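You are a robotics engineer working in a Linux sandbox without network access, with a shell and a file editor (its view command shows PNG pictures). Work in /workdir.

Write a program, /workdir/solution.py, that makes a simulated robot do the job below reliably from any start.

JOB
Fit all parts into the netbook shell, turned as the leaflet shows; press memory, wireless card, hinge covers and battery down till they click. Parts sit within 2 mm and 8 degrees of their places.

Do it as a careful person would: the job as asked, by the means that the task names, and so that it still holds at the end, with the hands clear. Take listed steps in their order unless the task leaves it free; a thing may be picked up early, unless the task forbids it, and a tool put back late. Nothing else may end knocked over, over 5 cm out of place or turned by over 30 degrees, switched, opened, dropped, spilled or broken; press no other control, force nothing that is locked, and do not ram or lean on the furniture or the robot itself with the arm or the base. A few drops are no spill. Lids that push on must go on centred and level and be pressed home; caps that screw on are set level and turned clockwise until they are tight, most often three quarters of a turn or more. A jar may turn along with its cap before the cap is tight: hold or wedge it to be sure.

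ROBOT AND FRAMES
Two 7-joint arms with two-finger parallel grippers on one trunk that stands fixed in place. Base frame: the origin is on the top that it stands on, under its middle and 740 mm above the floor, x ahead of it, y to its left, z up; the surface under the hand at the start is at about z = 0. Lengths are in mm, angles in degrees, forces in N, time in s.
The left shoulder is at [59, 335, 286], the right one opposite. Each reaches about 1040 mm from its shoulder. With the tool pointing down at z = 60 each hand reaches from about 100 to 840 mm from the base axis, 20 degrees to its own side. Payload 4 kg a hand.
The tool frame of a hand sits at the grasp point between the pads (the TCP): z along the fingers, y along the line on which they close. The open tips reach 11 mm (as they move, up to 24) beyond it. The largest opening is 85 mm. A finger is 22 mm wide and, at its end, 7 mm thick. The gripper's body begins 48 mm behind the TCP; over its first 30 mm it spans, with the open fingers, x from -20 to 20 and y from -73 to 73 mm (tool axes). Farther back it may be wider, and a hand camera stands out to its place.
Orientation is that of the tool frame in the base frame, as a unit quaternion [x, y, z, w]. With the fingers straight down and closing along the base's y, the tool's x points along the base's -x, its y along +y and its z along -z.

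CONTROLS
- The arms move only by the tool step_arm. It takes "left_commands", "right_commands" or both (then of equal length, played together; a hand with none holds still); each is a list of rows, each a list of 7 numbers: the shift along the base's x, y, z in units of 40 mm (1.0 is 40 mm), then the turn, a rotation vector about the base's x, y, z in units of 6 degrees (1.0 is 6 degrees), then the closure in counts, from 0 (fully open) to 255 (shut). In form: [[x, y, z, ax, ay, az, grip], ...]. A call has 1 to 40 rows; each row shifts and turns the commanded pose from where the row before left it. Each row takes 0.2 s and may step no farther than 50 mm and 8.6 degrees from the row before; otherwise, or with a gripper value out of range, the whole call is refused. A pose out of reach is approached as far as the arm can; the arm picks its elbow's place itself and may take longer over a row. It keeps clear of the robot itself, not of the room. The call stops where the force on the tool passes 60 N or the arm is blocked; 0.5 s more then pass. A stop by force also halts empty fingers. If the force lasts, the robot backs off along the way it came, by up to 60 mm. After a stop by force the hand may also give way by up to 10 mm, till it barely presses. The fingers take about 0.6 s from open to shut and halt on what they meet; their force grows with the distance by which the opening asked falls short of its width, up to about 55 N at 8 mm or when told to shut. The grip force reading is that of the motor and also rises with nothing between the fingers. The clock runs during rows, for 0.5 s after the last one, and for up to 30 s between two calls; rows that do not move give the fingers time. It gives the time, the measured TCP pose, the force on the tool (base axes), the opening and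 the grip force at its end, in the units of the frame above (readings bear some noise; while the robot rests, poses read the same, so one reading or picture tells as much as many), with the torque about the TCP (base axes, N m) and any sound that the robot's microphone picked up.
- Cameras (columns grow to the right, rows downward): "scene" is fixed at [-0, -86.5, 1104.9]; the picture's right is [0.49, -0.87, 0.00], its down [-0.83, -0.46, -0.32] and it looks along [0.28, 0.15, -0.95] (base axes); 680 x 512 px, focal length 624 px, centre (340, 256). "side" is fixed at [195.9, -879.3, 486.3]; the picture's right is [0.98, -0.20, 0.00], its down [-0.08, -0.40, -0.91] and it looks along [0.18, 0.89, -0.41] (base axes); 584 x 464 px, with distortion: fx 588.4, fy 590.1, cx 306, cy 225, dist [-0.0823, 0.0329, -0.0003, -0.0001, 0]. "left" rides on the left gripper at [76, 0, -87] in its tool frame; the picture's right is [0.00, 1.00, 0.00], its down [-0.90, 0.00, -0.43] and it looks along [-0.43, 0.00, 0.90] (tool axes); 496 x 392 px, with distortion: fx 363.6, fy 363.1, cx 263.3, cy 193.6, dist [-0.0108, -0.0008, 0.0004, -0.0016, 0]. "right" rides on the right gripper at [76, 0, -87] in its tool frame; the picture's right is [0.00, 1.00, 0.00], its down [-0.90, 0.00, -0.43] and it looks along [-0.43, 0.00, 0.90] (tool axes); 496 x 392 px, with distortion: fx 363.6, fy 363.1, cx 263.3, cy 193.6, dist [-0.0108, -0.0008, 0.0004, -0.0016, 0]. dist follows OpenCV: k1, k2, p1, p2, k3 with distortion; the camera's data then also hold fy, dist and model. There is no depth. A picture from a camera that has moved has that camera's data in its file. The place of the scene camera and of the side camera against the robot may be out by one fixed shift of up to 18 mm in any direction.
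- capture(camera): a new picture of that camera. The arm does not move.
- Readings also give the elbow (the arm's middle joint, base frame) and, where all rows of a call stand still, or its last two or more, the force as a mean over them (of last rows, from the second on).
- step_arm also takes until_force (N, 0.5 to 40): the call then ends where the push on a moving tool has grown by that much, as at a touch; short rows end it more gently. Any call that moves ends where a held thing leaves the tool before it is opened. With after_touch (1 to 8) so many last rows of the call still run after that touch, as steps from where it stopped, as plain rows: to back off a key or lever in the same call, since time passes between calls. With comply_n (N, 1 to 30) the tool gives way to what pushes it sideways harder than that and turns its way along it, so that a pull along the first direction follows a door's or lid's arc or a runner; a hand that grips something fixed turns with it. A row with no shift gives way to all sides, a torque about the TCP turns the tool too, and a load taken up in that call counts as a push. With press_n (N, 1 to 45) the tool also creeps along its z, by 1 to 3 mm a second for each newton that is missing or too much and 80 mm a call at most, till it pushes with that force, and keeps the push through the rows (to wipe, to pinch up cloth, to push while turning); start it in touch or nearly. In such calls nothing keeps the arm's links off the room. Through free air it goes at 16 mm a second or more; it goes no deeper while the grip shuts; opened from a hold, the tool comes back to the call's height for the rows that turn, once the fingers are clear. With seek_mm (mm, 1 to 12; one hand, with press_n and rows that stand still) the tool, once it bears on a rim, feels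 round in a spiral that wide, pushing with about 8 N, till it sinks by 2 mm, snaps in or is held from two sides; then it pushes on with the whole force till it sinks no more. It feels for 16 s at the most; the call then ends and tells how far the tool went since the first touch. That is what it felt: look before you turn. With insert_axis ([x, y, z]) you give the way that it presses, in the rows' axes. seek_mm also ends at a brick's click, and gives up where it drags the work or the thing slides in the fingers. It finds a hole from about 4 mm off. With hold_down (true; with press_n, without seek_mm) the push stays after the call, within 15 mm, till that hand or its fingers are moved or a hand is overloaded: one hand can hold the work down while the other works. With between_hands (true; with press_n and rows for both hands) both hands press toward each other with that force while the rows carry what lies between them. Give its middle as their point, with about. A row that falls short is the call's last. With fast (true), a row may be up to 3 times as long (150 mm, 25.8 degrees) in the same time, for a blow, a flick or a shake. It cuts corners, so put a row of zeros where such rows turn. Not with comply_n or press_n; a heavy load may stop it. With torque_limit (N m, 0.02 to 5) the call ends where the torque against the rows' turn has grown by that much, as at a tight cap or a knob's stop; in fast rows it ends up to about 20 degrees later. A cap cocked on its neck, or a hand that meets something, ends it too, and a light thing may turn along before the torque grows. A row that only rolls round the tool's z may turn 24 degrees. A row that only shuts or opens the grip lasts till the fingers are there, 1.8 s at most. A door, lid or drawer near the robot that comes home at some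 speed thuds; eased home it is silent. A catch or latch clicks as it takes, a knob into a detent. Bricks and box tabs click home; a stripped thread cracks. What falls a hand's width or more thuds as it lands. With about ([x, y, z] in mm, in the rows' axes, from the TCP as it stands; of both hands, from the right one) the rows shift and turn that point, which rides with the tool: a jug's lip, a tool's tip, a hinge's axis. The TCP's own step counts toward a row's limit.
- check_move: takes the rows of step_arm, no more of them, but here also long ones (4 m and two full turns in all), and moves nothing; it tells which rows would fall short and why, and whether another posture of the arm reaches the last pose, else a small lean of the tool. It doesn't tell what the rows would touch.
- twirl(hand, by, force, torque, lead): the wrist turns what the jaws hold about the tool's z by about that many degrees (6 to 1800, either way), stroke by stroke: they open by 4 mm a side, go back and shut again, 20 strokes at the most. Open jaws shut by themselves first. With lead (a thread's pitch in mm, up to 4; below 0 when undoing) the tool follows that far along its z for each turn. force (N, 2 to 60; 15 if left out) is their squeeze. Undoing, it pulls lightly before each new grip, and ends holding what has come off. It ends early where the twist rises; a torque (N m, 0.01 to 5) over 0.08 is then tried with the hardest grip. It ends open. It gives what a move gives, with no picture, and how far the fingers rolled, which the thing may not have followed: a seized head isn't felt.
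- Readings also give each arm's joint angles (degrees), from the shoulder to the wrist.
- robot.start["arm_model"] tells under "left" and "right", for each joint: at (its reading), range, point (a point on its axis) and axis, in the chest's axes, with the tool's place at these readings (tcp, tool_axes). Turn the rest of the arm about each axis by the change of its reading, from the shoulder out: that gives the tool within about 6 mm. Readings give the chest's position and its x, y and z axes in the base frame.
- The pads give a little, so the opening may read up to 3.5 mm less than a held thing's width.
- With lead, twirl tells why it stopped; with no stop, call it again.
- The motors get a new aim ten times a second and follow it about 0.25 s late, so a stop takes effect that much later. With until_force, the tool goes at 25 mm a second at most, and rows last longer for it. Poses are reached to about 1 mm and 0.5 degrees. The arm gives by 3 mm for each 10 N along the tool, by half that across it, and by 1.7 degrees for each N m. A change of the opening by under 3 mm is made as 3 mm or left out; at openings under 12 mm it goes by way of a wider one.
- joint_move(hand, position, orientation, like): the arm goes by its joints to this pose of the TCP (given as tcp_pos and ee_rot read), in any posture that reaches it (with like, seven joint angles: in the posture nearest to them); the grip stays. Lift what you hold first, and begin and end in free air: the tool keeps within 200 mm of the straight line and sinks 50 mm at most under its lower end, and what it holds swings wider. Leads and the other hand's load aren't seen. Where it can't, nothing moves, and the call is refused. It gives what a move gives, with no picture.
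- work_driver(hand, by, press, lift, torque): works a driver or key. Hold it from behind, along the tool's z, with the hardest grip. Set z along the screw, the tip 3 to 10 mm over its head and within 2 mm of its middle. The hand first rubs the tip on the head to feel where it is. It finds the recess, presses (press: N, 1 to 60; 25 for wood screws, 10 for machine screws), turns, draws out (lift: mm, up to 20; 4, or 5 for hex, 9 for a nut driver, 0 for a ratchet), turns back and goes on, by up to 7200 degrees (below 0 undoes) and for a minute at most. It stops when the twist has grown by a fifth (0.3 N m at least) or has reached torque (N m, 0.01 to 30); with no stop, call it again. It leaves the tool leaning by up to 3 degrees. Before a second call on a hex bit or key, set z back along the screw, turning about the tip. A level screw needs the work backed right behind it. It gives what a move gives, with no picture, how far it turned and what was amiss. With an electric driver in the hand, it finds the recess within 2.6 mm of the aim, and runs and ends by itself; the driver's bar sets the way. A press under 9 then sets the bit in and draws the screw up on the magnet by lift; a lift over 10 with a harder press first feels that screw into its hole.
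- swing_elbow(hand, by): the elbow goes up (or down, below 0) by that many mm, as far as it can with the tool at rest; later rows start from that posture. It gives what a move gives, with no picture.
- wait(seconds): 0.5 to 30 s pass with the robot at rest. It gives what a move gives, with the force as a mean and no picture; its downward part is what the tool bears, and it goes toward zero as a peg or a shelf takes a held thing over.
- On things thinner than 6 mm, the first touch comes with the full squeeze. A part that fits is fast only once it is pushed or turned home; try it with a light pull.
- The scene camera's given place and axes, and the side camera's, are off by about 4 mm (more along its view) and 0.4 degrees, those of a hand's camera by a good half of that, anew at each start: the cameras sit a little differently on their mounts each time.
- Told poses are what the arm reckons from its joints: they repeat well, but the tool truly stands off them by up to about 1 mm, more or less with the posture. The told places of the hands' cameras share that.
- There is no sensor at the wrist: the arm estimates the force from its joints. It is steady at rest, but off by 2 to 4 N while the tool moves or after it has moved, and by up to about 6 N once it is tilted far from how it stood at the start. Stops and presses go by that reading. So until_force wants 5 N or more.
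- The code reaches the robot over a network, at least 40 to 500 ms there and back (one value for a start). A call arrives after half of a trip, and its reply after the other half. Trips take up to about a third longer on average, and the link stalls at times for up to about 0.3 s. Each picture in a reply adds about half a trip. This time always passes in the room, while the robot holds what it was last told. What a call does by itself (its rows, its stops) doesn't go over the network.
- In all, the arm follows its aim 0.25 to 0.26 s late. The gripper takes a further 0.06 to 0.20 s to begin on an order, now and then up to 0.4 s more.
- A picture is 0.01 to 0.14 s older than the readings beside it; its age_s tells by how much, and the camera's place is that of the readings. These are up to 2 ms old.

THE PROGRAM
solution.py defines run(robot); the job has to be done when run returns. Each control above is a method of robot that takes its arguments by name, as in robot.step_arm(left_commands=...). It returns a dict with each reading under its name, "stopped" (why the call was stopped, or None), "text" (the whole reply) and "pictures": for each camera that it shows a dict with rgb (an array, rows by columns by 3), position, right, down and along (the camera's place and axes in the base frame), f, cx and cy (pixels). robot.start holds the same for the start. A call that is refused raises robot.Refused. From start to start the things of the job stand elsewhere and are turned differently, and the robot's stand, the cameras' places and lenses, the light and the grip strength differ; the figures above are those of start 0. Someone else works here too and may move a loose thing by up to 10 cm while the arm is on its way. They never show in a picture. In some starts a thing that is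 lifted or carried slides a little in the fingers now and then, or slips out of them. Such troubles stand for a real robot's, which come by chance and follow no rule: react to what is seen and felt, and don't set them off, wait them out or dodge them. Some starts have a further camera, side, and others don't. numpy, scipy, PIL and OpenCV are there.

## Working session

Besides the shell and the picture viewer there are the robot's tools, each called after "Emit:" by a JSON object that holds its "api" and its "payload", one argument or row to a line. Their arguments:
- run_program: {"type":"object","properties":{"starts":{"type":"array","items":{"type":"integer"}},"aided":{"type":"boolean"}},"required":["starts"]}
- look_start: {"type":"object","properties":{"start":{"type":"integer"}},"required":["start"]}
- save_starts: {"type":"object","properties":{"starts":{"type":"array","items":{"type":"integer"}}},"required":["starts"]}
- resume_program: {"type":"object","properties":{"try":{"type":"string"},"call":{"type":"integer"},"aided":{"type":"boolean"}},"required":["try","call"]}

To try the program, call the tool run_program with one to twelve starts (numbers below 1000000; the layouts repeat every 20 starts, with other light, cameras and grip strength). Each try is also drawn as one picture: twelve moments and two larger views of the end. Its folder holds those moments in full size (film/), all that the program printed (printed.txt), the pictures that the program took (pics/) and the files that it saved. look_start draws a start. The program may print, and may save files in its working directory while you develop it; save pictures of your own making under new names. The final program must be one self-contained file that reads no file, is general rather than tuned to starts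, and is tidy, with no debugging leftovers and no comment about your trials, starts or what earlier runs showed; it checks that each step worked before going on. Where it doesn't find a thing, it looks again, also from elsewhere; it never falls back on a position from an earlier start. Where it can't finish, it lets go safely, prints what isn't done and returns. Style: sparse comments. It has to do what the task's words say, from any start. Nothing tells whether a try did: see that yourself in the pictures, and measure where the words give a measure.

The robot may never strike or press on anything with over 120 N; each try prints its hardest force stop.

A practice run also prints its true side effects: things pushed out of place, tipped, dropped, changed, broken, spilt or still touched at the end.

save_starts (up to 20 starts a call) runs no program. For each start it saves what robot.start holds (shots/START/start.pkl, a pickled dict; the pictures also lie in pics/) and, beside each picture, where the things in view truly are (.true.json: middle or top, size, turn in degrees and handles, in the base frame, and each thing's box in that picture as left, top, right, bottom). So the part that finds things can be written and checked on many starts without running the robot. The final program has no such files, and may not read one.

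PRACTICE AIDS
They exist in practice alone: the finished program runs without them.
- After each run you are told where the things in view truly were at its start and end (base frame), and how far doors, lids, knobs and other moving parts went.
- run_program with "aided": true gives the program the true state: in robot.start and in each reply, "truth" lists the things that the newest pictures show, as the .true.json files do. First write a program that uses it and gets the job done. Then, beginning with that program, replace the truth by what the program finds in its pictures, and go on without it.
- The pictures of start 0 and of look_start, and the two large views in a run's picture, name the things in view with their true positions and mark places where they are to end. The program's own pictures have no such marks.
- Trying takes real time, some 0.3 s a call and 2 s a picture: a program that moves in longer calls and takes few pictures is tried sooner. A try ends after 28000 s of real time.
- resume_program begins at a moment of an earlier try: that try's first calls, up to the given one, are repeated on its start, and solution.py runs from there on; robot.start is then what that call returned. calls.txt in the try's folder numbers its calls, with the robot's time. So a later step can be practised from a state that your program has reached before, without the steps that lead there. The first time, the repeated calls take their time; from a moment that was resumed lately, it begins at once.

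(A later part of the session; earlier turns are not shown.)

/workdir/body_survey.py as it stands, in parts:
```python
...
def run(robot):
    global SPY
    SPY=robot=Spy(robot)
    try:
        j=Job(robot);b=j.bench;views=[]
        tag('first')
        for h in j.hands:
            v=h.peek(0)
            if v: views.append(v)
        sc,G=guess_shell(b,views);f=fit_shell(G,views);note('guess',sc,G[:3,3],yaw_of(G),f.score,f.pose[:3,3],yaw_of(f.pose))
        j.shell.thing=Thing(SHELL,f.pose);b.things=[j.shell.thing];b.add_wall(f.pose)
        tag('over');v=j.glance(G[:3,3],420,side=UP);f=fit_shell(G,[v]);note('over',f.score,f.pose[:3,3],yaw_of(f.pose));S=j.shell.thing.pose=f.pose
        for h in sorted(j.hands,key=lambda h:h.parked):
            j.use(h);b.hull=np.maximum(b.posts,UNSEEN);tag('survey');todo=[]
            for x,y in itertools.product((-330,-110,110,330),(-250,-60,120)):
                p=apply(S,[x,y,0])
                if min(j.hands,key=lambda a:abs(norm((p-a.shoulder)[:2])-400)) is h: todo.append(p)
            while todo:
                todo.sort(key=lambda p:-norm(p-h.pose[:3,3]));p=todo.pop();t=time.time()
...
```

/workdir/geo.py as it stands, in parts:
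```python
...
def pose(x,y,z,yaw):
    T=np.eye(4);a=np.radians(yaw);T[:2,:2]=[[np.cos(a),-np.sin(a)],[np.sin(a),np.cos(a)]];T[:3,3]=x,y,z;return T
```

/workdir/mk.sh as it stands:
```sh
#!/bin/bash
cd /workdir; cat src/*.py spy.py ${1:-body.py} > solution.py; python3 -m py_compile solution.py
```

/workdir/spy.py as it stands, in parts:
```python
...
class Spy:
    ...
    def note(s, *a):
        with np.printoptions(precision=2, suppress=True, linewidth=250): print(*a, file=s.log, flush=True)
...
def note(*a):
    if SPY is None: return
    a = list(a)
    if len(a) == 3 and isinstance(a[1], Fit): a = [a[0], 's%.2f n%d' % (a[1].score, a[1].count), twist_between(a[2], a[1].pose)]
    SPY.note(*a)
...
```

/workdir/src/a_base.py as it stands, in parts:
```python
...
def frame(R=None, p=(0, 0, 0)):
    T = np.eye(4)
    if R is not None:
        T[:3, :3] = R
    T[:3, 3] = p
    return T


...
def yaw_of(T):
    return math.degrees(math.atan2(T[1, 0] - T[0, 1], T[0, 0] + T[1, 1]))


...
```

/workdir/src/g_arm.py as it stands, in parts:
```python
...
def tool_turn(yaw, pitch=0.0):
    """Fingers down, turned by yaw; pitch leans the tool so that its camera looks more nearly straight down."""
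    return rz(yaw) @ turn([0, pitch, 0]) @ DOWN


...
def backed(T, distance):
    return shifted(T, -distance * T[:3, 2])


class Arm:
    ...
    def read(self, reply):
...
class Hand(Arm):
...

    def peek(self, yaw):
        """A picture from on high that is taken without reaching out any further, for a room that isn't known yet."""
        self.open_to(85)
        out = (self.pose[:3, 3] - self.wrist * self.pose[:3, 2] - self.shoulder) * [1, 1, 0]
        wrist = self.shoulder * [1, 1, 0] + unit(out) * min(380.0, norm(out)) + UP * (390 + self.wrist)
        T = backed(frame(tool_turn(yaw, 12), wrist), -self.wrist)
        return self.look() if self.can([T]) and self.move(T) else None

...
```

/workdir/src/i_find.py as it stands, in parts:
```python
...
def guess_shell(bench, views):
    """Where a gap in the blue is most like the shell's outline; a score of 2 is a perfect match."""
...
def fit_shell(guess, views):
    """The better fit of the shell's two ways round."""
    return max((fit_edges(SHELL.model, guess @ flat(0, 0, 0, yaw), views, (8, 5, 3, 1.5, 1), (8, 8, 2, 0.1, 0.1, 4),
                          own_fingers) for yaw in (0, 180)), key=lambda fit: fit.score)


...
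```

Emit:
{"api": "run_program", "payload": {
  "starts": [1,0,2,3,4,5,6,7,8,9]
}}

```text
start 1: the program ran to its end; ended at 22 s after 13 calls; force stops 0; side effects: none; picture: runs/011_start1/film.png
truly, at the start (base frame, mm): green main board middle [396.0, 45.0, 20.0], turned -154.0 degrees; coin cell middle [199.0, -134.0, 18.0], turned -45.0 degrees; copper heat sink middle [478.0, -41.0, 14.0], turned -89.0 degrees; flat fan middle [275.0, -21.0, 14.0], turned 134.0 degrees; port board middle [749.0, -491.0, 14.0], turned -60.0 degrees; flash drive middle [736.0, -332.0, 13.0], turned -49.0 degrees; card reader middle [696.0, -366.0, 14.0], turned -18.0 degrees; charging inlet middle [840.0, -361.0, 8.0], turned 176.0 degrees; netbook speaker middle [234.0, -417.0, 8.0], turned -62.0 degrees; drive buffer middle [810.0, -450.0, 15.0], turned -160.0 degrees; lid hinge middle [624.0, -397.0, 17.0], turned 8.0 degrees; netbook speaker middle [328.0, -374.0, 8.0], turned 92.0 degrees; drive buffer middle [690.0, -416.0, 15.0], turned 77.0 degrees; lid hinge middle [639.0, -474.0, 17.0], turned -45.0 degrees; blue memory module middle [259.0, -109.0, 17.0], turned -45.0 degrees; wireless card middle [325.0, -170.0, 17.0], turned -39.0 degrees
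truly, at the end (base frame, mm): green main board middle [396.0, 45.0, 20.0], turned -154.0 degrees; coin cell middle [199.0, -134.0, 18.0], turned -45.0 degrees; copper heat sink middle [478.0, -41.0, 14.0], turned -89.0 degrees; flat fan middle [275.0, -21.0, 14.0], turned 134.0 degrees; port board middle [749.0, -491.0, 14.0], turned -60.0 degrees; flash drive middle [736.0, -332.0, 13.0], turned -49.0 degrees; card reader middle [696.0, -366.0, 14.0], turned -18.0 degrees; charging inlet middle [840.0, -361.0, 8.0], turned 176.0 degrees; netbook speaker middle [234.0, -417.0, 8.0], turned -62.0 degrees; drive buffer middle [810.0, -450.0, 15.0], turned -160.0 degrees; lid hinge middle [624.0, -397.0, 17.0], turned 8.0 degrees; netbook speaker middle [328.0, -374.0, 8.0], turned 92.0 degrees; drive buffer middle [690.0, -416.0, 15.0], turned 77.0 degrees; lid hinge middle [639.0, -474.0, 17.0], turned -45.0 degrees; blue memory module middle [259.0, -109.0, 17.0], turned -45.0 degrees; wireless card middle [325.0, -170.0, 17.0], turned -39.0 degrees
EXC

start 0: the program ran to its end; ended at 122 s after 75 calls; force stops 0; side effects: none; picture: runs/011_start0/film.png
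truly, at the start (base frame, mm): green main board middle [451.0, 347.0, 16.0], turned -20.0 degrees; coin cell middle [196.0, 315.0, 18.0], turned -90.0 degrees; copper heat sink middle [415.0, 186.0, 14.0], turned 170.0 degrees; flat fan middle [327.0, 321.0, 14.0], turned -101.0 degrees; port board middle [409.0, -254.0, 19.0], turned -136.0 degrees; flash drive middle [436.0, -205.0, 13.0], turned -94.0 degrees; card reader middle [351.0, -198.0, 14.0], turned -110.0 degrees; charging inlet middle [339.0, -298.0, 16.0], turned -108.0 degrees; netbook speaker middle [126.0, 272.0, 8.0], turned -176.0 degrees; drive buffer middle [462.0, -327.0, 15.0], turned 0.0 degrees; lid hinge middle [483.0, 7.0, 14.0], turned 2.0 degrees; netbook speaker middle [44.0, 83.0, 8.0], turned -50.0 degrees; drive buffer middle [492.0, -363.0, 7.0], turned -107.0 degrees; lid hinge middle [274.0, -279.0, 17.0], turned 80.0 degrees; blue memory module middle [256.0, 290.0, 17.0], turned -90.0 degrees; wireless card middle [259.0, 200.0, 17.0], turned -84.0 degrees
truly, at the end (base frame, mm): green main board middle [451.0, 347.0, 16.0], turned -20.0 degrees; coin cell middle [196.0, 315.0, 18.0], turned -90.0 degrees; copper heat sink middle [415.0, 186.0, 14.0], turned 170.0 degrees; flat fan middle [327.0, 321.0, 14.0], turned -101.0 degrees; port board middle [409.0, -254.0, 19.0], turned -136.0 degrees; flash drive middle [436.0, -205.0, 13.0], turned -94.0 degrees; card reader middle [351.0, -198.0, 14.0], turned -110.0 degrees; charging inlet middle [339.0, -298.0, 16.0], turned -108.0 degrees; netbook speaker middle [126.0, 272.0, 8.0], turned -176.0 degrees; drive buffer middle [462.0, -327.0, 15.0], turned 0.0 degrees; lid hinge middle [483.0, 7.0, 14.0], turned 2.0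 degrees; netbook speaker middle [44.0, 83.0, 8.0], turned -50.0 degrees; drive buffer middle [492.0, -363.0, 7.0], turned -107.0 degrees; lid hinge middle [274.0, -279.0, 17.0], turned 80.0 degrees; blue memory module middle [256.0, 290.0, 17.0], turned -90.0 degrees; wireless card middle [259.0, 200.0, 17.0], turned -84.0 degrees

start 2: the program ran to its end; ended at 105 s after 74 calls; force stops 0; side effects: none; picture: runs/011_start2/film.png
truly, at the start (base frame, mm): green main board middle [471.0, 353.0, 16.0], turned 75.0 degrees; coin cell middle [196.0, 315.0, 18.0], turned -90.0 degrees; copper heat sink middle [323.0, 212.0, 14.0], turned -95.0 degrees; flat fan middle [340.0, 290.0, 14.0], turned 6.0 degrees; port board middle [450.0, -296.0, 21.0], turned -135.0 degrees; flash drive middle [449.0, -223.0, 13.0], turned -88.0 degrees; card reader middle [364.0, -168.0, 14.0], turned 46.0 degrees; charging inlet middle [489.0, -364.0, 8.0], turned -46.0 degrees; netbook speaker middle [79.0, 168.0, 8.0], turned -42.0 degrees; drive buffer middle [437.0, -364.0, 7.0], turned 61.0 degrees; lid hinge middle [299.0, -190.0, 17.0], turned -95.0 degrees; netbook speaker middle [189.0, 260.0, 16.0], turned -140.0 degrees; drive buffer middle [409.0, -358.0, 5.0], turned -180.0 degrees; lid hinge middle [266.0, -271.0, 17.0], turned -58.0 degrees; blue memory module middle [256.0, 290.0, 17.0], turned -90.0 degrees; wireless card middle [259.0, 200.0, 17.0], turned -84.0 degrees
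truly, at the end (base frame, mm): green main board middle [471.0, 353.0, 16.0], turned 75.0 degrees; coin cell middle [196.0, 315.0, 18.0], turned -90.0 degrees; copper heat sink middle [323.0, 212.0, 14.0], turned -95.0 degrees; flat fan middle [340.0, 290.0, 14.0], turned 6.0 degrees; port board middle [450.0, -296.0, 21.0], turned -135.0 degrees; flash drive middle [449.0, -223.0, 13.0], turned -88.0 degrees; card reader middle [364.0, -168.0, 14.0], turned 46.0 degrees; charging inlet middle [489.0, -364.0, 8.0], turned -46.0 degrees; netbook speaker middle [79.0, 168.0, 8.0], turned -42.0 degrees; drive buffer middle [437.0, -364.0, 7.0], turned 61.0 degrees; lid hinge middle [299.0, -190.0, 17.0], turned -95.0 degrees; netbook speaker middle [189.0, 260.0, 16.0], turned -140.0 degrees; drive buffer middle [409.0, -358.0, 5.0], turned -180.0 degrees; lid hinge middle [266.0, -271.0, 17.0], turned -58.0 degrees; blue memory module middle [256.0, 290.0, 17.0], turned -90.0 degrees; wireless card middle [259.0, 200.0, 17.0], turned -84.0 degrees

start 3: the program ran to its end; ended at 91 s after 86 calls; force stops 0; side effects: none; picture: runs/011_start3/film.png
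truly, at the start (base frame, mm): green main board middle [511.0, 309.0, 21.0], turned -72.0 degrees; coin cell middle [246.0, 315.0, 18.0], turned -90.0 degrees; copper heat sink middle [373.0, 212.0, 14.0], turned -95.0 degrees; flat fan middle [371.0, 305.0, 14.0], turned -86.0 degrees; port board middle [489.0, -352.0, 14.0], turned 114.0 degrees; flash drive middle [486.0, -205.0, 13.0], turned -94.0 degrees; card reader middle [426.0, -210.0, 14.0], turned -101.0 degrees; charging inlet middle [469.0, -301.0, 16.0], turned -2.0 degrees; netbook speaker middle [172.0, 162.0, 8.0], turned -86.0 degrees; drive buffer middle [351.0, -286.0, 15.0], turned -88.0 degrees; lid hinge middle [355.0, -223.0, 17.0], turned 78.0 degrees; netbook speaker middle [290.0, 370.0, 10.0], turned 111.0 degrees; drive buffer middle [540.0, -286.0, 7.0], turned 27.0 degrees; lid hinge middle [321.0, -339.0, 17.0], turned -145.0 degrees; blue memory module middle [306.0, 290.0, 17.0], turned -90.0 degrees; wireless card middle [309.0, 200.0, 17.0], turned -84.0 degrees
truly, at the end (base frame, mm): green main board middle [511.0, 309.0, 21.0], turned -72.0 degrees; coin cell middle [246.0, 315.0, 18.0], turned -90.0 degrees; copper heat sink middle [373.0, 212.0, 14.0], turned -95.0 degrees; flat fan middle [371.0, 305.0, 14.0], turned -86.0 degrees; port board middle [489.0, -352.0, 14.0], turned 114.0 degrees; flash drive middle [486.0, -205.0, 13.0], turned -94.0 degrees; card reader middle [426.0, -210.0, 14.0], turned -101.0 degrees; charging inlet middle [469.0, -301.0, 16.0], turned -2.0 degrees; netbook speaker middle [172.0, 162.0, 8.0], turned -86.0 degrees; drive buffer middle [351.0, -286.0, 15.0], turned -88.0 degrees; lid hinge middle [355.0, -223.0, 17.0], turned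 78.0 degrees; netbook speaker middle [290.0, 370.0, 10.0], turned 111.0 degrees; drive buffer middle [540.0, -286.0, 7.0], turned 27.0 degrees; lid hinge middle [321.0, -339.0, 17.0], turned -145.0 degrees; blue memory module middle [306.0, 290.0, 17.0], turned -90.0 degrees; wireless card middle [309.0, 200.0, 17.0], turned -84.0 degrees

start 4: the program ran to its end; ended at 113 s after 85 calls; force stops 0; side effects: none; picture: runs/011_start4/film.png
truly, at the start (base frame, mm): green main board middle [493.0, 277.0, 19.0], turned -124.0 degrees; coin cell middle [246.0, 265.0, 18.0], turned -90.0 degrees; copper heat sink middle [373.0, 162.0, 14.0], turned -95.0 degrees; flat fan middle [376.0, 304.0, 13.0], turned 83.0 degrees; port board middle [515.0, -324.0, 17.0], turned -122.0 degrees; flash drive middle [486.0, -255.0, 13.0], turned -94.0 degrees; card reader middle [530.0, -127.0, 12.0], turned 180.0 degrees; charging inlet middle [357.0, -306.0, 16.0], turned 169.0 degrees; netbook speaker middle [119.0, 155.0, 8.0], turned 40.0 degrees; drive buffer middle [315.0, -283.0, 15.0], turned -159.0 degrees; lid hinge middle [534.0, -188.0, 14.0], turned -10.0 degrees; netbook speaker middle [165.0, 275.0, 8.0], turned -5.0 degrees; drive buffer middle [373.0, -414.0, 7.0], turned -85.0 degrees; lid hinge middle [323.0, -369.0, 17.0], turned 108.0 degrees; blue memory module middle [306.0, 240.0, 17.0], turned -90.0 degrees; wireless card middle [309.0, 150.0, 17.0], turned -84.0 degrees
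truly, at the end (base frame, mm): green main board middle [493.0, 277.0, 19.0], turned -124.0 degrees; coin cell middle [246.0, 265.0, 18.0], turned -90.0 degrees; copper heat sink middle [373.0, 162.0, 14.0], turned -95.0 degrees; flat fan middle [376.0, 304.0, 13.0], turned 83.0 degrees; port board middle [515.0, -324.0, 17.0], turned -122.0 degrees; flash drive middle [486.0, -255.0, 13.0], turned -94.0 degrees; card reader middle [530.0, -127.0, 12.0], turned 180.0 degrees; charging inlet middle [357.0, -306.0, 16.0], turned 169.0 degrees; netbook speaker middle [119.0, 155.0, 8.0], turned 40.0 degrees; drive buffer middle [315.0, -283.0, 15.0], turned -159.0 degrees; lid hinge middle [534.0, -188.0, 14.0], turned -10.0 degrees; netbook speaker middle [165.0, 275.0, 8.0], turned -5.0 degrees; drive buffer middle [373.0, -414.0, 7.0], turned -85.0 degrees; lid hinge middle [323.0, -369.0, 17.0], turned 108.0 degrees; blue memory module middle [306.0, 240.0, 17.0], turned -90.0 degrees; wireless card middle [309.0, 150.0, 17.0], turned -84.0 degrees

start 5: the program ran to its end; ended at 92 s after 75 calls; force stops 0; side effects: none; picture: runs/011_start5/film.png
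truly, at the start (base frame, mm): green main board middle [501.0, 295.0, 22.0], turned 176.0 degrees; coin cell middle [246.0, 315.0, 18.0], turned -90.0 degrees; copper heat sink middle [373.0, 212.0, 14.0], turned -95.0 degrees; flat fan middle [371.0, 305.0, 14.0], turned -86.0 degrees; port board middle [487.0, -259.0, 18.0], turned 120.0 degrees; flash drive middle [486.0, -205.0, 13.0], turned -94.0 degrees; card reader middle [407.0, -170.0, 14.0], turned -88.0 degrees; charging inlet middle [373.0, -244.0, 16.0], turned 29.0 degrees; netbook speaker middle [199.0, 218.0, 11.0], turned 117.0 degrees; drive buffer middle [364.0, -303.0, 15.0], turned -48.0 degrees; lid hinge middle [349.0, -190.0, 17.0], turned -95.0 degrees; netbook speaker middle [133.0, 203.0, 8.0], turned 8.0 degrees; drive buffer middle [334.0, -326.0, 15.0], turned 9.0 degrees; lid hinge middle [421.0, -354.0, 16.0], turned 18.0 degrees; blue memory module middle [306.0, 290.0, 17.0], turned -90.0 degrees; wireless card middle [309.0, 200.0, 17.0], turned -84.0 degrees
truly, at the end (base frame, mm): green main board middle [501.0, 295.0, 22.0], turned 176.0 degrees; coin cell middle [246.0, 315.0, 18.0], turned -90.0 degrees; copper heat sink middle [373.0, 212.0, 14.0], turned -95.0 degrees; flat fan middle [371.0, 305.0, 14.0], turned -86.0 degrees; port board middle [487.0, -259.0, 18.0], turned 120.0 degrees; flash drive middle [486.0, -205.0, 13.0], turned -94.0 degrees; card reader middle [407.0, -170.0, 14.0], turned -88.0 degrees; charging inlet middle [373.0, -244.0, 16.0], turned 29.0 degrees; netbook speaker middle [199.0, 218.0, 11.0], turned 117.0 degrees; drive buffer middle [364.0, -303.0, 15.0], turned -48.0 degrees; lid hinge middle [349.0, -190.0, 17.0], turned -95.0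 degrees; netbook speaker middle [133.0, 203.0, 8.0], turned 8.0 degrees; drive buffer middle [334.0, -326.0, 15.0], turned 9.0 degrees; lid hinge middle [421.0, -354.0, 16.0], turned 18.0 degrees; blue memory module middle [306.0, 290.0, 17.0], turned -90.0 degrees; wireless card middle [309.0, 200.0, 17.0], turned -84.0 degrees

start 6: the program ran to its end; ended at 90 s after 74 calls; force stops 0; side effects: none; picture: runs/011_start6/film.png
truly, at the start (base frame, mm): green main board middle [487.0, 252.0, 15.0], turned 174.0 degrees; coin cell middle [246.0, 215.0, 18.0], turned -90.0 degrees; copper heat sink middle [380.0, 85.0, 14.0], turned -178.0 degrees; flat fan middle [371.0, 205.0, 14.0], turned -86.0 degrees; port board middle [334.0, -433.0, 14.0], turned -20.0 degrees; flash drive middle [486.0, -305.0, 13.0], turned -94.0 degrees; card reader middle [428.0, -284.0, 14.0], turned 5.0 degrees; charging inlet middle [446.0, -466.0, 8.0], turned -76.0 degrees; netbook speaker middle [180.0, 94.0, 8.0], turned 55.0 degrees; drive buffer middle [325.0, -358.0, 15.0], turned 179.0 degrees; lid hinge middle [371.0, -311.0, 17.0], turned 82.0 degrees; netbook speaker middle [135.0, 142.0, 8.0], turned -177.0 degrees; drive buffer middle [413.0, -412.0, 15.0], turned 134.0 degrees; lid hinge middle [501.0, -463.0, 14.0], turned 132.0 degrees; blue memory module middle [306.0, 190.0, 17.0], turned -90.0 degrees; wireless card middle [309.0, 100.0, 17.0], turned -84.0 degrees
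truly, at the end (base frame, mm): green main board middle [487.0, 252.0, 15.0], turned 174.0 degrees; coin cell middle [246.0, 215.0, 18.0], turned -90.0 degrees; copper heat sink middle [380.0, 85.0, 14.0], turned -178.0 degrees; flat fan middle [371.0, 205.0, 14.0], turned -86.0 degrees; port board middle [334.0, -433.0, 14.0], turned -20.0 degrees; flash drive middle [486.0, -305.0, 13.0], turned -94.0 degrees; card reader middle [428.0, -284.0, 14.0], turned 5.0 degrees; charging inlet middle [446.0, -466.0, 8.0], turned -76.0 degrees; netbook speaker middle [180.0, 94.0, 8.0], turned 55.0 degrees; drive buffer middle [325.0, -358.0, 15.0], turned 179.0 degrees; lid hinge middle [371.0, -311.0, 17.0], turned 82.0 degrees; netbook speaker middle [135.0, 142.0, 8.0], turned -177.0 degrees; drive buffer middle [413.0, -412.0, 15.0], turned 134.0 degrees; lid hinge middle [501.0, -463.0, 14.0], turned 132.0 degrees; blue memory module middle [306.0, 190.0, 17.0], turned -90.0 degrees; wireless card middle [309.0, 100.0, 17.0], turned -84.0 degrees

start 7: the program ran to its end; ended at 99 s after 79 calls; force stops 0; side effects: none; picture: runs/011_start7/film.png
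truly, at the start (base frame, mm): green main board middle [419.0, 155.0, 23.0], turned -90.0 degrees; coin cell middle [196.0, 215.0, 18.0], turned -90.0 degrees; copper heat sink middle [323.0, 112.0, 14.0], turned -95.0 degrees; flat fan middle [332.0, 225.0, 14.0], turned -76.0 degrees; port board middle [415.0, -426.0, 18.0], turned 33.0 degrees; flash drive middle [436.0, -305.0, 13.0], turned -94.0 degrees; card reader middle [471.0, -106.0, 14.0], turned -94.0 degrees; charging inlet middle [355.0, -399.0, 16.0], turned 178.0 degrees; netbook speaker middle [161.0, 48.0, 14.0], turned 135.0 degrees; drive buffer middle [366.0, -445.0, 15.0], turned 22.0 degrees; lid hinge middle [312.0, -319.0, 17.0], turned 7.0 degrees; netbook speaker middle [90.0, -63.0, 8.0], turned -108.0 degrees; drive buffer middle [263.0, -301.0, 15.0], turned 40.0 degrees; lid hinge middle [291.0, -413.0, 17.0], turned -149.0 degrees; blue memory module middle [256.0, 190.0, 17.0], turned -90.0 degrees; wireless card middle [259.0, 100.0, 17.0], turned -84.0 degrees
truly, at the end (base frame, mm): green main board middle [419.0, 155.0, 23.0], turned -90.0 degrees; coin cell middle [196.0, 215.0, 18.0], turned -90.0 degrees; copper heat sink middle [323.0, 112.0, 14.0], turned -95.0 degrees; flat fan middle [332.0, 225.0, 14.0], turned -76.0 degrees; port board middle [415.0, -426.0, 18.0], turned 33.0 degrees; flash drive middle [436.0, -305.0, 13.0], turned -94.0 degrees; card reader middle [471.0, -106.0, 14.0], turned -94.0 degrees; charging inlet middle [355.0, -399.0, 16.0], turned 178.0 degrees; netbook speaker middle [161.0, 48.0, 14.0], turned 135.0 degrees; drive buffer middle [366.0, -445.0, 15.0], turned 22.0 degrees; lid hinge middle [312.0, -319.0, 17.0], turned 7.0 degrees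; netbook speaker middle [90.0, -63.0, 8.0], turned -108.0 degrees; drive buffer middle [263.0, -301.0, 15.0], turned 40.0 degrees; lid hinge middle [291.0, -413.0, 17.0], turned -149.0 degrees; blue memory module middle [256.0, 190.0, 17.0], turned -90.0 degrees; wireless card middle [259.0, 100.0, 17.0], turned -84.0 degrees

start 8: the program ran to its end; ended at 120 s after 74 calls; force stops 0; side effects: none; picture: runs/011_start8/film.png
truly, at the start (base frame, mm): green main board middle [444.0, 332.0, 18.0], turned 142.0 degrees; coin cell middle [196.0, 315.0, 18.0], turned -90.0 degrees; copper heat sink middle [326.0, 192.0, 14.0], turned 76.0 degrees; flat fan middle [321.0, 305.0, 14.0], turned -86.0 degrees; port board middle [469.0, -229.0, 14.0], turned -180.0 degrees; flash drive middle [448.0, -173.0, 13.0], turned 89.0 degrees; card reader middle [385.0, -195.0, 14.0], turned 117.0 degrees; charging inlet middle [296.0, -304.0, 16.0], turned -80.0 degrees; netbook speaker middle [44.0, 115.0, 8.0], turned -114.0 degrees; drive buffer middle [475.0, -334.0, 15.0], turned 11.0 degrees; lid hinge middle [333.0, -199.0, 17.0], turned 7.0 degrees; netbook speaker middle [107.0, 124.0, 8.0], turned 87.0 degrees; drive buffer middle [298.0, -336.0, 15.0], turned 57.0 degrees; lid hinge middle [270.0, -164.0, 17.0], turned -176.0 degrees; blue memory module middle [256.0, 290.0, 17.0], turned -90.0 degrees; wireless card middle [259.0, 200.0, 17.0], turned -84.0 degrees
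truly, at the end (base frame, mm): green main board middle [444.0, 332.0, 18.0], turned 142.0 degrees; coin cell middle [196.0, 315.0, 18.0], turned -90.0 degrees; copper heat sink middle [326.0, 192.0, 14.0], turned 76.0 degrees; flat fan middle [321.0, 305.0, 14.0], turned -86.0 degrees; port board middle [469.0, -229.0, 14.0], turned -180.0 degrees; flash drive middle [448.0, -173.0, 13.0], turned 89.0 degrees; card reader middle [385.0, -195.0, 14.0], turned 117.0 degrees; charging inlet middle [296.0, -304.0, 16.0], turned -80.0 degrees; netbook speaker middle [44.0, 115.0, 8.0], turned -114.0 degrees; drive buffer middle [475.0, -334.0, 15.0], turned 11.0 degrees; lid hinge middle [333.0, -199.0, 17.0], turned 7.0 degrees; netbook speaker middle [107.0, 124.0, 8.0], turned 87.0 degrees; drive buffer middle [298.0, -336.0, 15.0], turned 57.0 degrees; lid hinge middle [270.0, -164.0, 17.0], turned -176.0 degrees; blue memory module middle [256.0, 290.0, 17.0], turned -90.0 degrees; wireless card middle [259.0, 200.0, 17.0], turned -84.0 degrees

start 9: the program ran to its end; ended at 109 s after 77 calls; force stops 0; side effects: none; picture: runs/011_start9/film.png
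truly, at the start (base frame, mm): green main board middle [478.0, 324.0, 19.0], turned -112.0 degrees; coin cell middle [246.0, 315.0, 18.0], turned -90.0 degrees; copper heat sink middle [373.0, 212.0, 14.0], turned -95.0 degrees; flat fan middle [371.0, 305.0, 14.0], turned -86.0 degrees; port board middle [530.0, -250.0, 13.0], turned 24.0 degrees; flash drive middle [486.0, -205.0, 13.0], turned -94.0 degrees; card reader middle [419.0, -204.0, 14.0], turned 112.0 degrees; charging inlet middle [500.0, -364.0, 8.0], turned 0.0 degrees; netbook speaker middle [201.0, 217.0, 11.0], turned 75.0 degrees; drive buffer middle [541.0, -343.0, 7.0], turned -32.0 degrees; lid hinge middle [349.0, -190.0, 17.0], turned -95.0 degrees; netbook speaker middle [94.0, 184.0, 8.0], turned 157.0 degrees; drive buffer middle [364.0, -331.0, 15.0], turned -37.0 degrees; lid hinge middle [322.0, -265.0, 17.0], turned -85.0 degrees; blue memory module middle [306.0, 290.0, 17.0], turned -90.0 degrees; wireless card middle [309.0, 200.0, 17.0], turned -84.0 degrees
truly, at the end (base frame, mm): green main board middle [478.0, 324.0, 19.0], turned -112.0 degrees; coin cell middle [246.0, 315.0, 18.0], turned -90.0 degrees; copper heat sink middle [373.0, 212.0, 14.0], turned -95.0 degrees; flat fan middle [371.0, 305.0, 14.0], turned -86.0 degrees; port board middle [530.0, -250.0, 13.0], turned 24.0 degrees; flash drive middle [486.0, -205.0, 13.0], turned -94.0 degrees; card reader middle [419.0, -204.0, 14.0], turned 112.0 degrees; charging inlet middle [500.0, -364.0, 8.0], turned 0.0 degrees; netbook speaker middle [201.0, 217.0, 11.0], turned 75.0 degrees; drive buffer middle [541.0, -343.0, 7.0], turned -32.0 degrees; lid hinge middle [349.0, -190.0, 17.0], turned -95.0 degrees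; netbook speaker middle [94.0, 184.0, 8.0], turned 157.0 degrees; drive buffer middle [364.0, -331.0, 15.0], turned -37.0 degrees; lid hinge middle [322.0, -265.0, 17.0], turned -85.0 degrees; blue memory module middle [306.0, 290.0, 17.0], turned -90.0 degrees; wireless card middle [309.0, 200.0, 17.0], turned -84.0 degrees
```

```bash
cd /workdir; cut -c1-260 runs/011_start1/log.txt; for d in runs/011*; do echo $d $(grep -c "fall short" $d/log.txt) $(grep -c "stopped\|leant" $d/log.txt) $(grep -c "False" $d/log.txt) $(grep "^guess" $d/log.txt| cut -c1-70) ; grep "^calib" $d/log.txt | sed 's/np.float64//g' | cut -c1-50,80-170; done
```

```text
  #1 check every row is in reach
  #2 t3 step l 9 g1 [303.5, 108.1, 396.7] F [-0.3, 1.0, -1.3] w 85.2 0.1 q [31, 9, -6, 81, -6, 99, 143]  
  #3 pic 0 left first
  #4 check every row is in reach
  #5 t5 step r 6 g1 [304.1, -554.5, 396.6] F [-0.8, 0.0, -0.3] w 85.2 0.2 q [-20, 9, 20, 82, 5, 99, -140]  
  #6 pic 1 right first
guess 0.77411485 [ 247.5 -352.5    8. ] -45.0 0.1503949343426644 [ 245.54 -351.64    5.73] -45.270707125869805
  #7 check every row is in reach
  #8 t11 step r 18 g1 [227.1, -697.6, 345.6] F [-1.1, -1.0, -0.4] w 85.2 0.1 q [-49, 13, 22, 85, -5, 83, 6]  
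  #9 check every row is in reach
  #10 t17 step r 13 g1 [246.3, -353.1, 319.0] F [-0.1, -1.5, -0.8] w 85.2 0.1 q [-18, -33, -1, 128, -7, 66, 19]  
  #11 pic 2 right over
over 0.08863022361536706 [ 250.72 -349.72    8.2 ] -44.653442174578075
  #12 check every row is in reach
  #13 t22 step r 13 g1 [226.9, -698.0, 345.5] F [0.3, -1.1, -1.5] w 85.2 0.0 q [-48, 13, 23, 86, -5, 83, 6]  
survey [-330.  120.   -0.] False
survey [-330.  -60.   -0.] False
survey [-110.  -60.   -0.] False
Traceback (most recent call last):
  File "solution.py", line 1566, in run
    h.mount,T=calibrate(seen,S);note('shell',T[:3,3],yaw_of(T),tilt_of(T))
              ~~~~~~~~~^^^^^^^^
  File "solution.py", line 1247, in calibrate
    view, pads = max(((view, fit_edges(PADS, view.tool, [view], (8, 5, 3, 1.5, 1), (3, 3, 3, 0.3, 0.3, 0.3)))
                 ~~~^^^^^^^^^^^^^^^^^^^^^^^^^^^^^^^^^^^^^^^^^^^^^^^^^^^^^^^^^^^^^^^^^^^^^^^^^^^^^^^^^^^^^^^^^
ValueError: max() iterable argument is empty

runs/011_start0 0 0 0 guess 2.0 [352.5 2.5 8. ] -90.0 0.6286236133738151 [352.91 0.22
calib [-0.32  2.24  2.21  0.11 -0.03 -0.   -0.36   [-0.41  0.46  0.12] [(0.67), (0.7), (0.69), (0.73)] 1.4626525455786066
calib [-1.57  0.03 -1.37 -0.02  0.08 -0.13  0.4    [-0.38  0.75 -0.03] [(0.68), (0.73), (0.73), (0.76)] 1.2918103790347857
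runs/011_start1 0 0 3 guess 0.77411485 [ 247.5 -352.5 8. ] -45.0 0.1503949343426644 [ 245
runs/011_start2 0 0 0 guess 1.8943701 [357.5 -2.5 8. ] -90.0 0.6024262225751938 [354.59
calib [ 0.1  -2.23 -1.63 -0.01  0.16 -0.11 -0.18 - [-0.12  1.9  -0.02] [(0.65), (0.71), (0.71), (0.72)] 0.9645384506366247
calib [-0.62 -0.54  0.71  0.04  0.1   0.04 -0.4  - [ 0.24  0.87 -0.06] [(0.65), (0.73), (0.75), (0.73)] 1.0550966502063375
runs/011_start3 10 0 0 guess 1.949755 [402.5 -2.5 8. ] -90.0 0.5721213030052136 [401.87 -
calib [-0.95  0.31 -1.01  0.01 -0.01 -0.12  0.03   [-0.14 -1.61  0.32] [(0.67), (0.75), (0.67), (0.75)] 1.5058710348815416
calib [ 1.31  2.56 -3.02 -0.03  0.03 -0.03 -0.62   [-0.88  0.15  0.04] [(0.62), (0.65), (0.64), (0.64)] 1.366039317900345
runs/011_start4 10 0 0 guess 1.8927594 [402.5 -52.5 8. ] -90.0 0.4301870420440445 [402.41 -
calib [-0.42  1.75  1.16 -0.07 -0.01  0.   -1.89   [-0.46  0.32 -0.08] [(0.7), (0.66), (0.73), (0.69)] 1.3687395325014982
calib [ 0.09  1.79  1.61  0.07  0.02 -0.01 -2.86   [-0.96  0.36  0.25] [(0.69), (0.76), (0.75), (0.74)] 2.57325987938259
runs/011_start5 0 0 0 guess 1.8539724 [402.5 2.5 8. ] -90.0 0.5286626005254559 [402.05
calib [-0.83  0.05  5.09  0.13 -0.05  0.09  1.07   [ 0.89  0.55 -0.07] [(0.69), (0.74), (0.71), (0.71)] 1.063332726171074
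calib [ 0.    0.51  2.71 -0.22  0.06  0.01  0.6    [-0.33  1.85 -0.32] [(0.71), (0.75), (0.68), (0.74)] 1.7195803733104262
runs/011_start6 0 0 0 guess 1.7673241 [ 402.5 -102.5 8. ] -90.0 0.6247103755005183 [ 402.
calib [ 1.06  1.45 -1.92 -0.02 -0.03  0.06 -1.93   [-0.58  0.01 -0.05] [(0.66), (0.69), (0.71), (0.66)] 1.0200482716753356
calib [ 1.51 -0.61  0.02 -0.06 -0.07 -0.05 -3.29   [-0.76 -0.2  -0.03] [(0.66), (0.71), (0.69), (0.69)] 0.8717300327454519
runs/011_start7 4 0 0 guess 1.5874815 [352.5 -97.5 8. ] -90.0 0.6633313457622956 [350.58 -
calib [-1.83 -0.05  0.81 -0.04 -0.12  0.08  1.6    [ 0.07 -0.17 -0.07] [(0.66), (0.7), (0.75), (0.68)] 0.8159958650875865
calib [ 1.04  0.06  3.75 -0.01  0.16 -0.06  0.43   [-0.36  1.11 -0.03] [(0.67), (0.57), (0.59), (0.61)] 1.5715451966813423
runs/011_start8 0 0 0 guess 1.8530885 [357.5 -2.5 8. ] -90.0 0.6367978075990175 [354.83
calib [ 1.93 -1.28  2.42  0.1  -0.15  0.02 -0.21 - [-0.12 -0.4   0.05] [(0.68), (0.71), (0.71), (0.72)] 0.7302818209459854
calib [-1.33  1.58 -3.69  0.15 -0.05 -0.02  0.4  - [ 0.36 -0.2   0.07] [(0.68), (0.72), (0.75), (0.71)] 1.3526380923930978
runs/011_start9 0 0 0 guess 1.9599037 [402.5 -2.5 8. ] -90.0 0.6184369392389943 [400.42
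calib [ 0.05  1.97  2.77  0.02 -0.07  0.06 -1.63   [-0.28 -0.14 -0.02] [(0.67), (0.71), (0.68), (0.69)] 1.1448640691942085
calib [-0.16  3.69  2.73 -0.04  0.01 -0.1  -1.29   [-1.37 -0.09 -0.14] [(0.64), (0.7), (0.64), (0.72)] 1.0698915788158707
```

```bash
cd /workdir && python3 - <<'EOF'
p='src/g_arm.py';s=open(p).read()
s=s.replace("def peek(self, yaw):","def peek(self, inward):")
s=s.replace("""        T = backed(frame(tool_turn(yaw, 12), wrist), -self.wrist)""","""        yaw = math.degrees(math.atan2(out[1], out[0])) - inward * self.outward
        T = backed(frame(tool_turn(yaw, 12), wrist), -self.wrist)""")
open(p,'w').write(s)
p='body_survey.py';s=open(p).read()
a=s.index("        for h in j.hands:\n            v=h.peek");b=s.index("        j.shell.thing=Thing")
s=s[:a]+'''        for inward in (20,70,-30):
            views+=[v for v in [h.peek(inward) for h in j.hands] if v]
            sc,G=guess_shell(b,views);f=fit_shell(G,views);note('guess',sc,G[:3,3],yaw_of(G),f.score,f.pose[:3,3],yaw_of(f.pose))
            if sc>1.3 and f.score>.3: break
'''+s[b:]
open(p,'w').write(s)
EOF
./mk.sh body_survey.py
```

```text
(no output)
```

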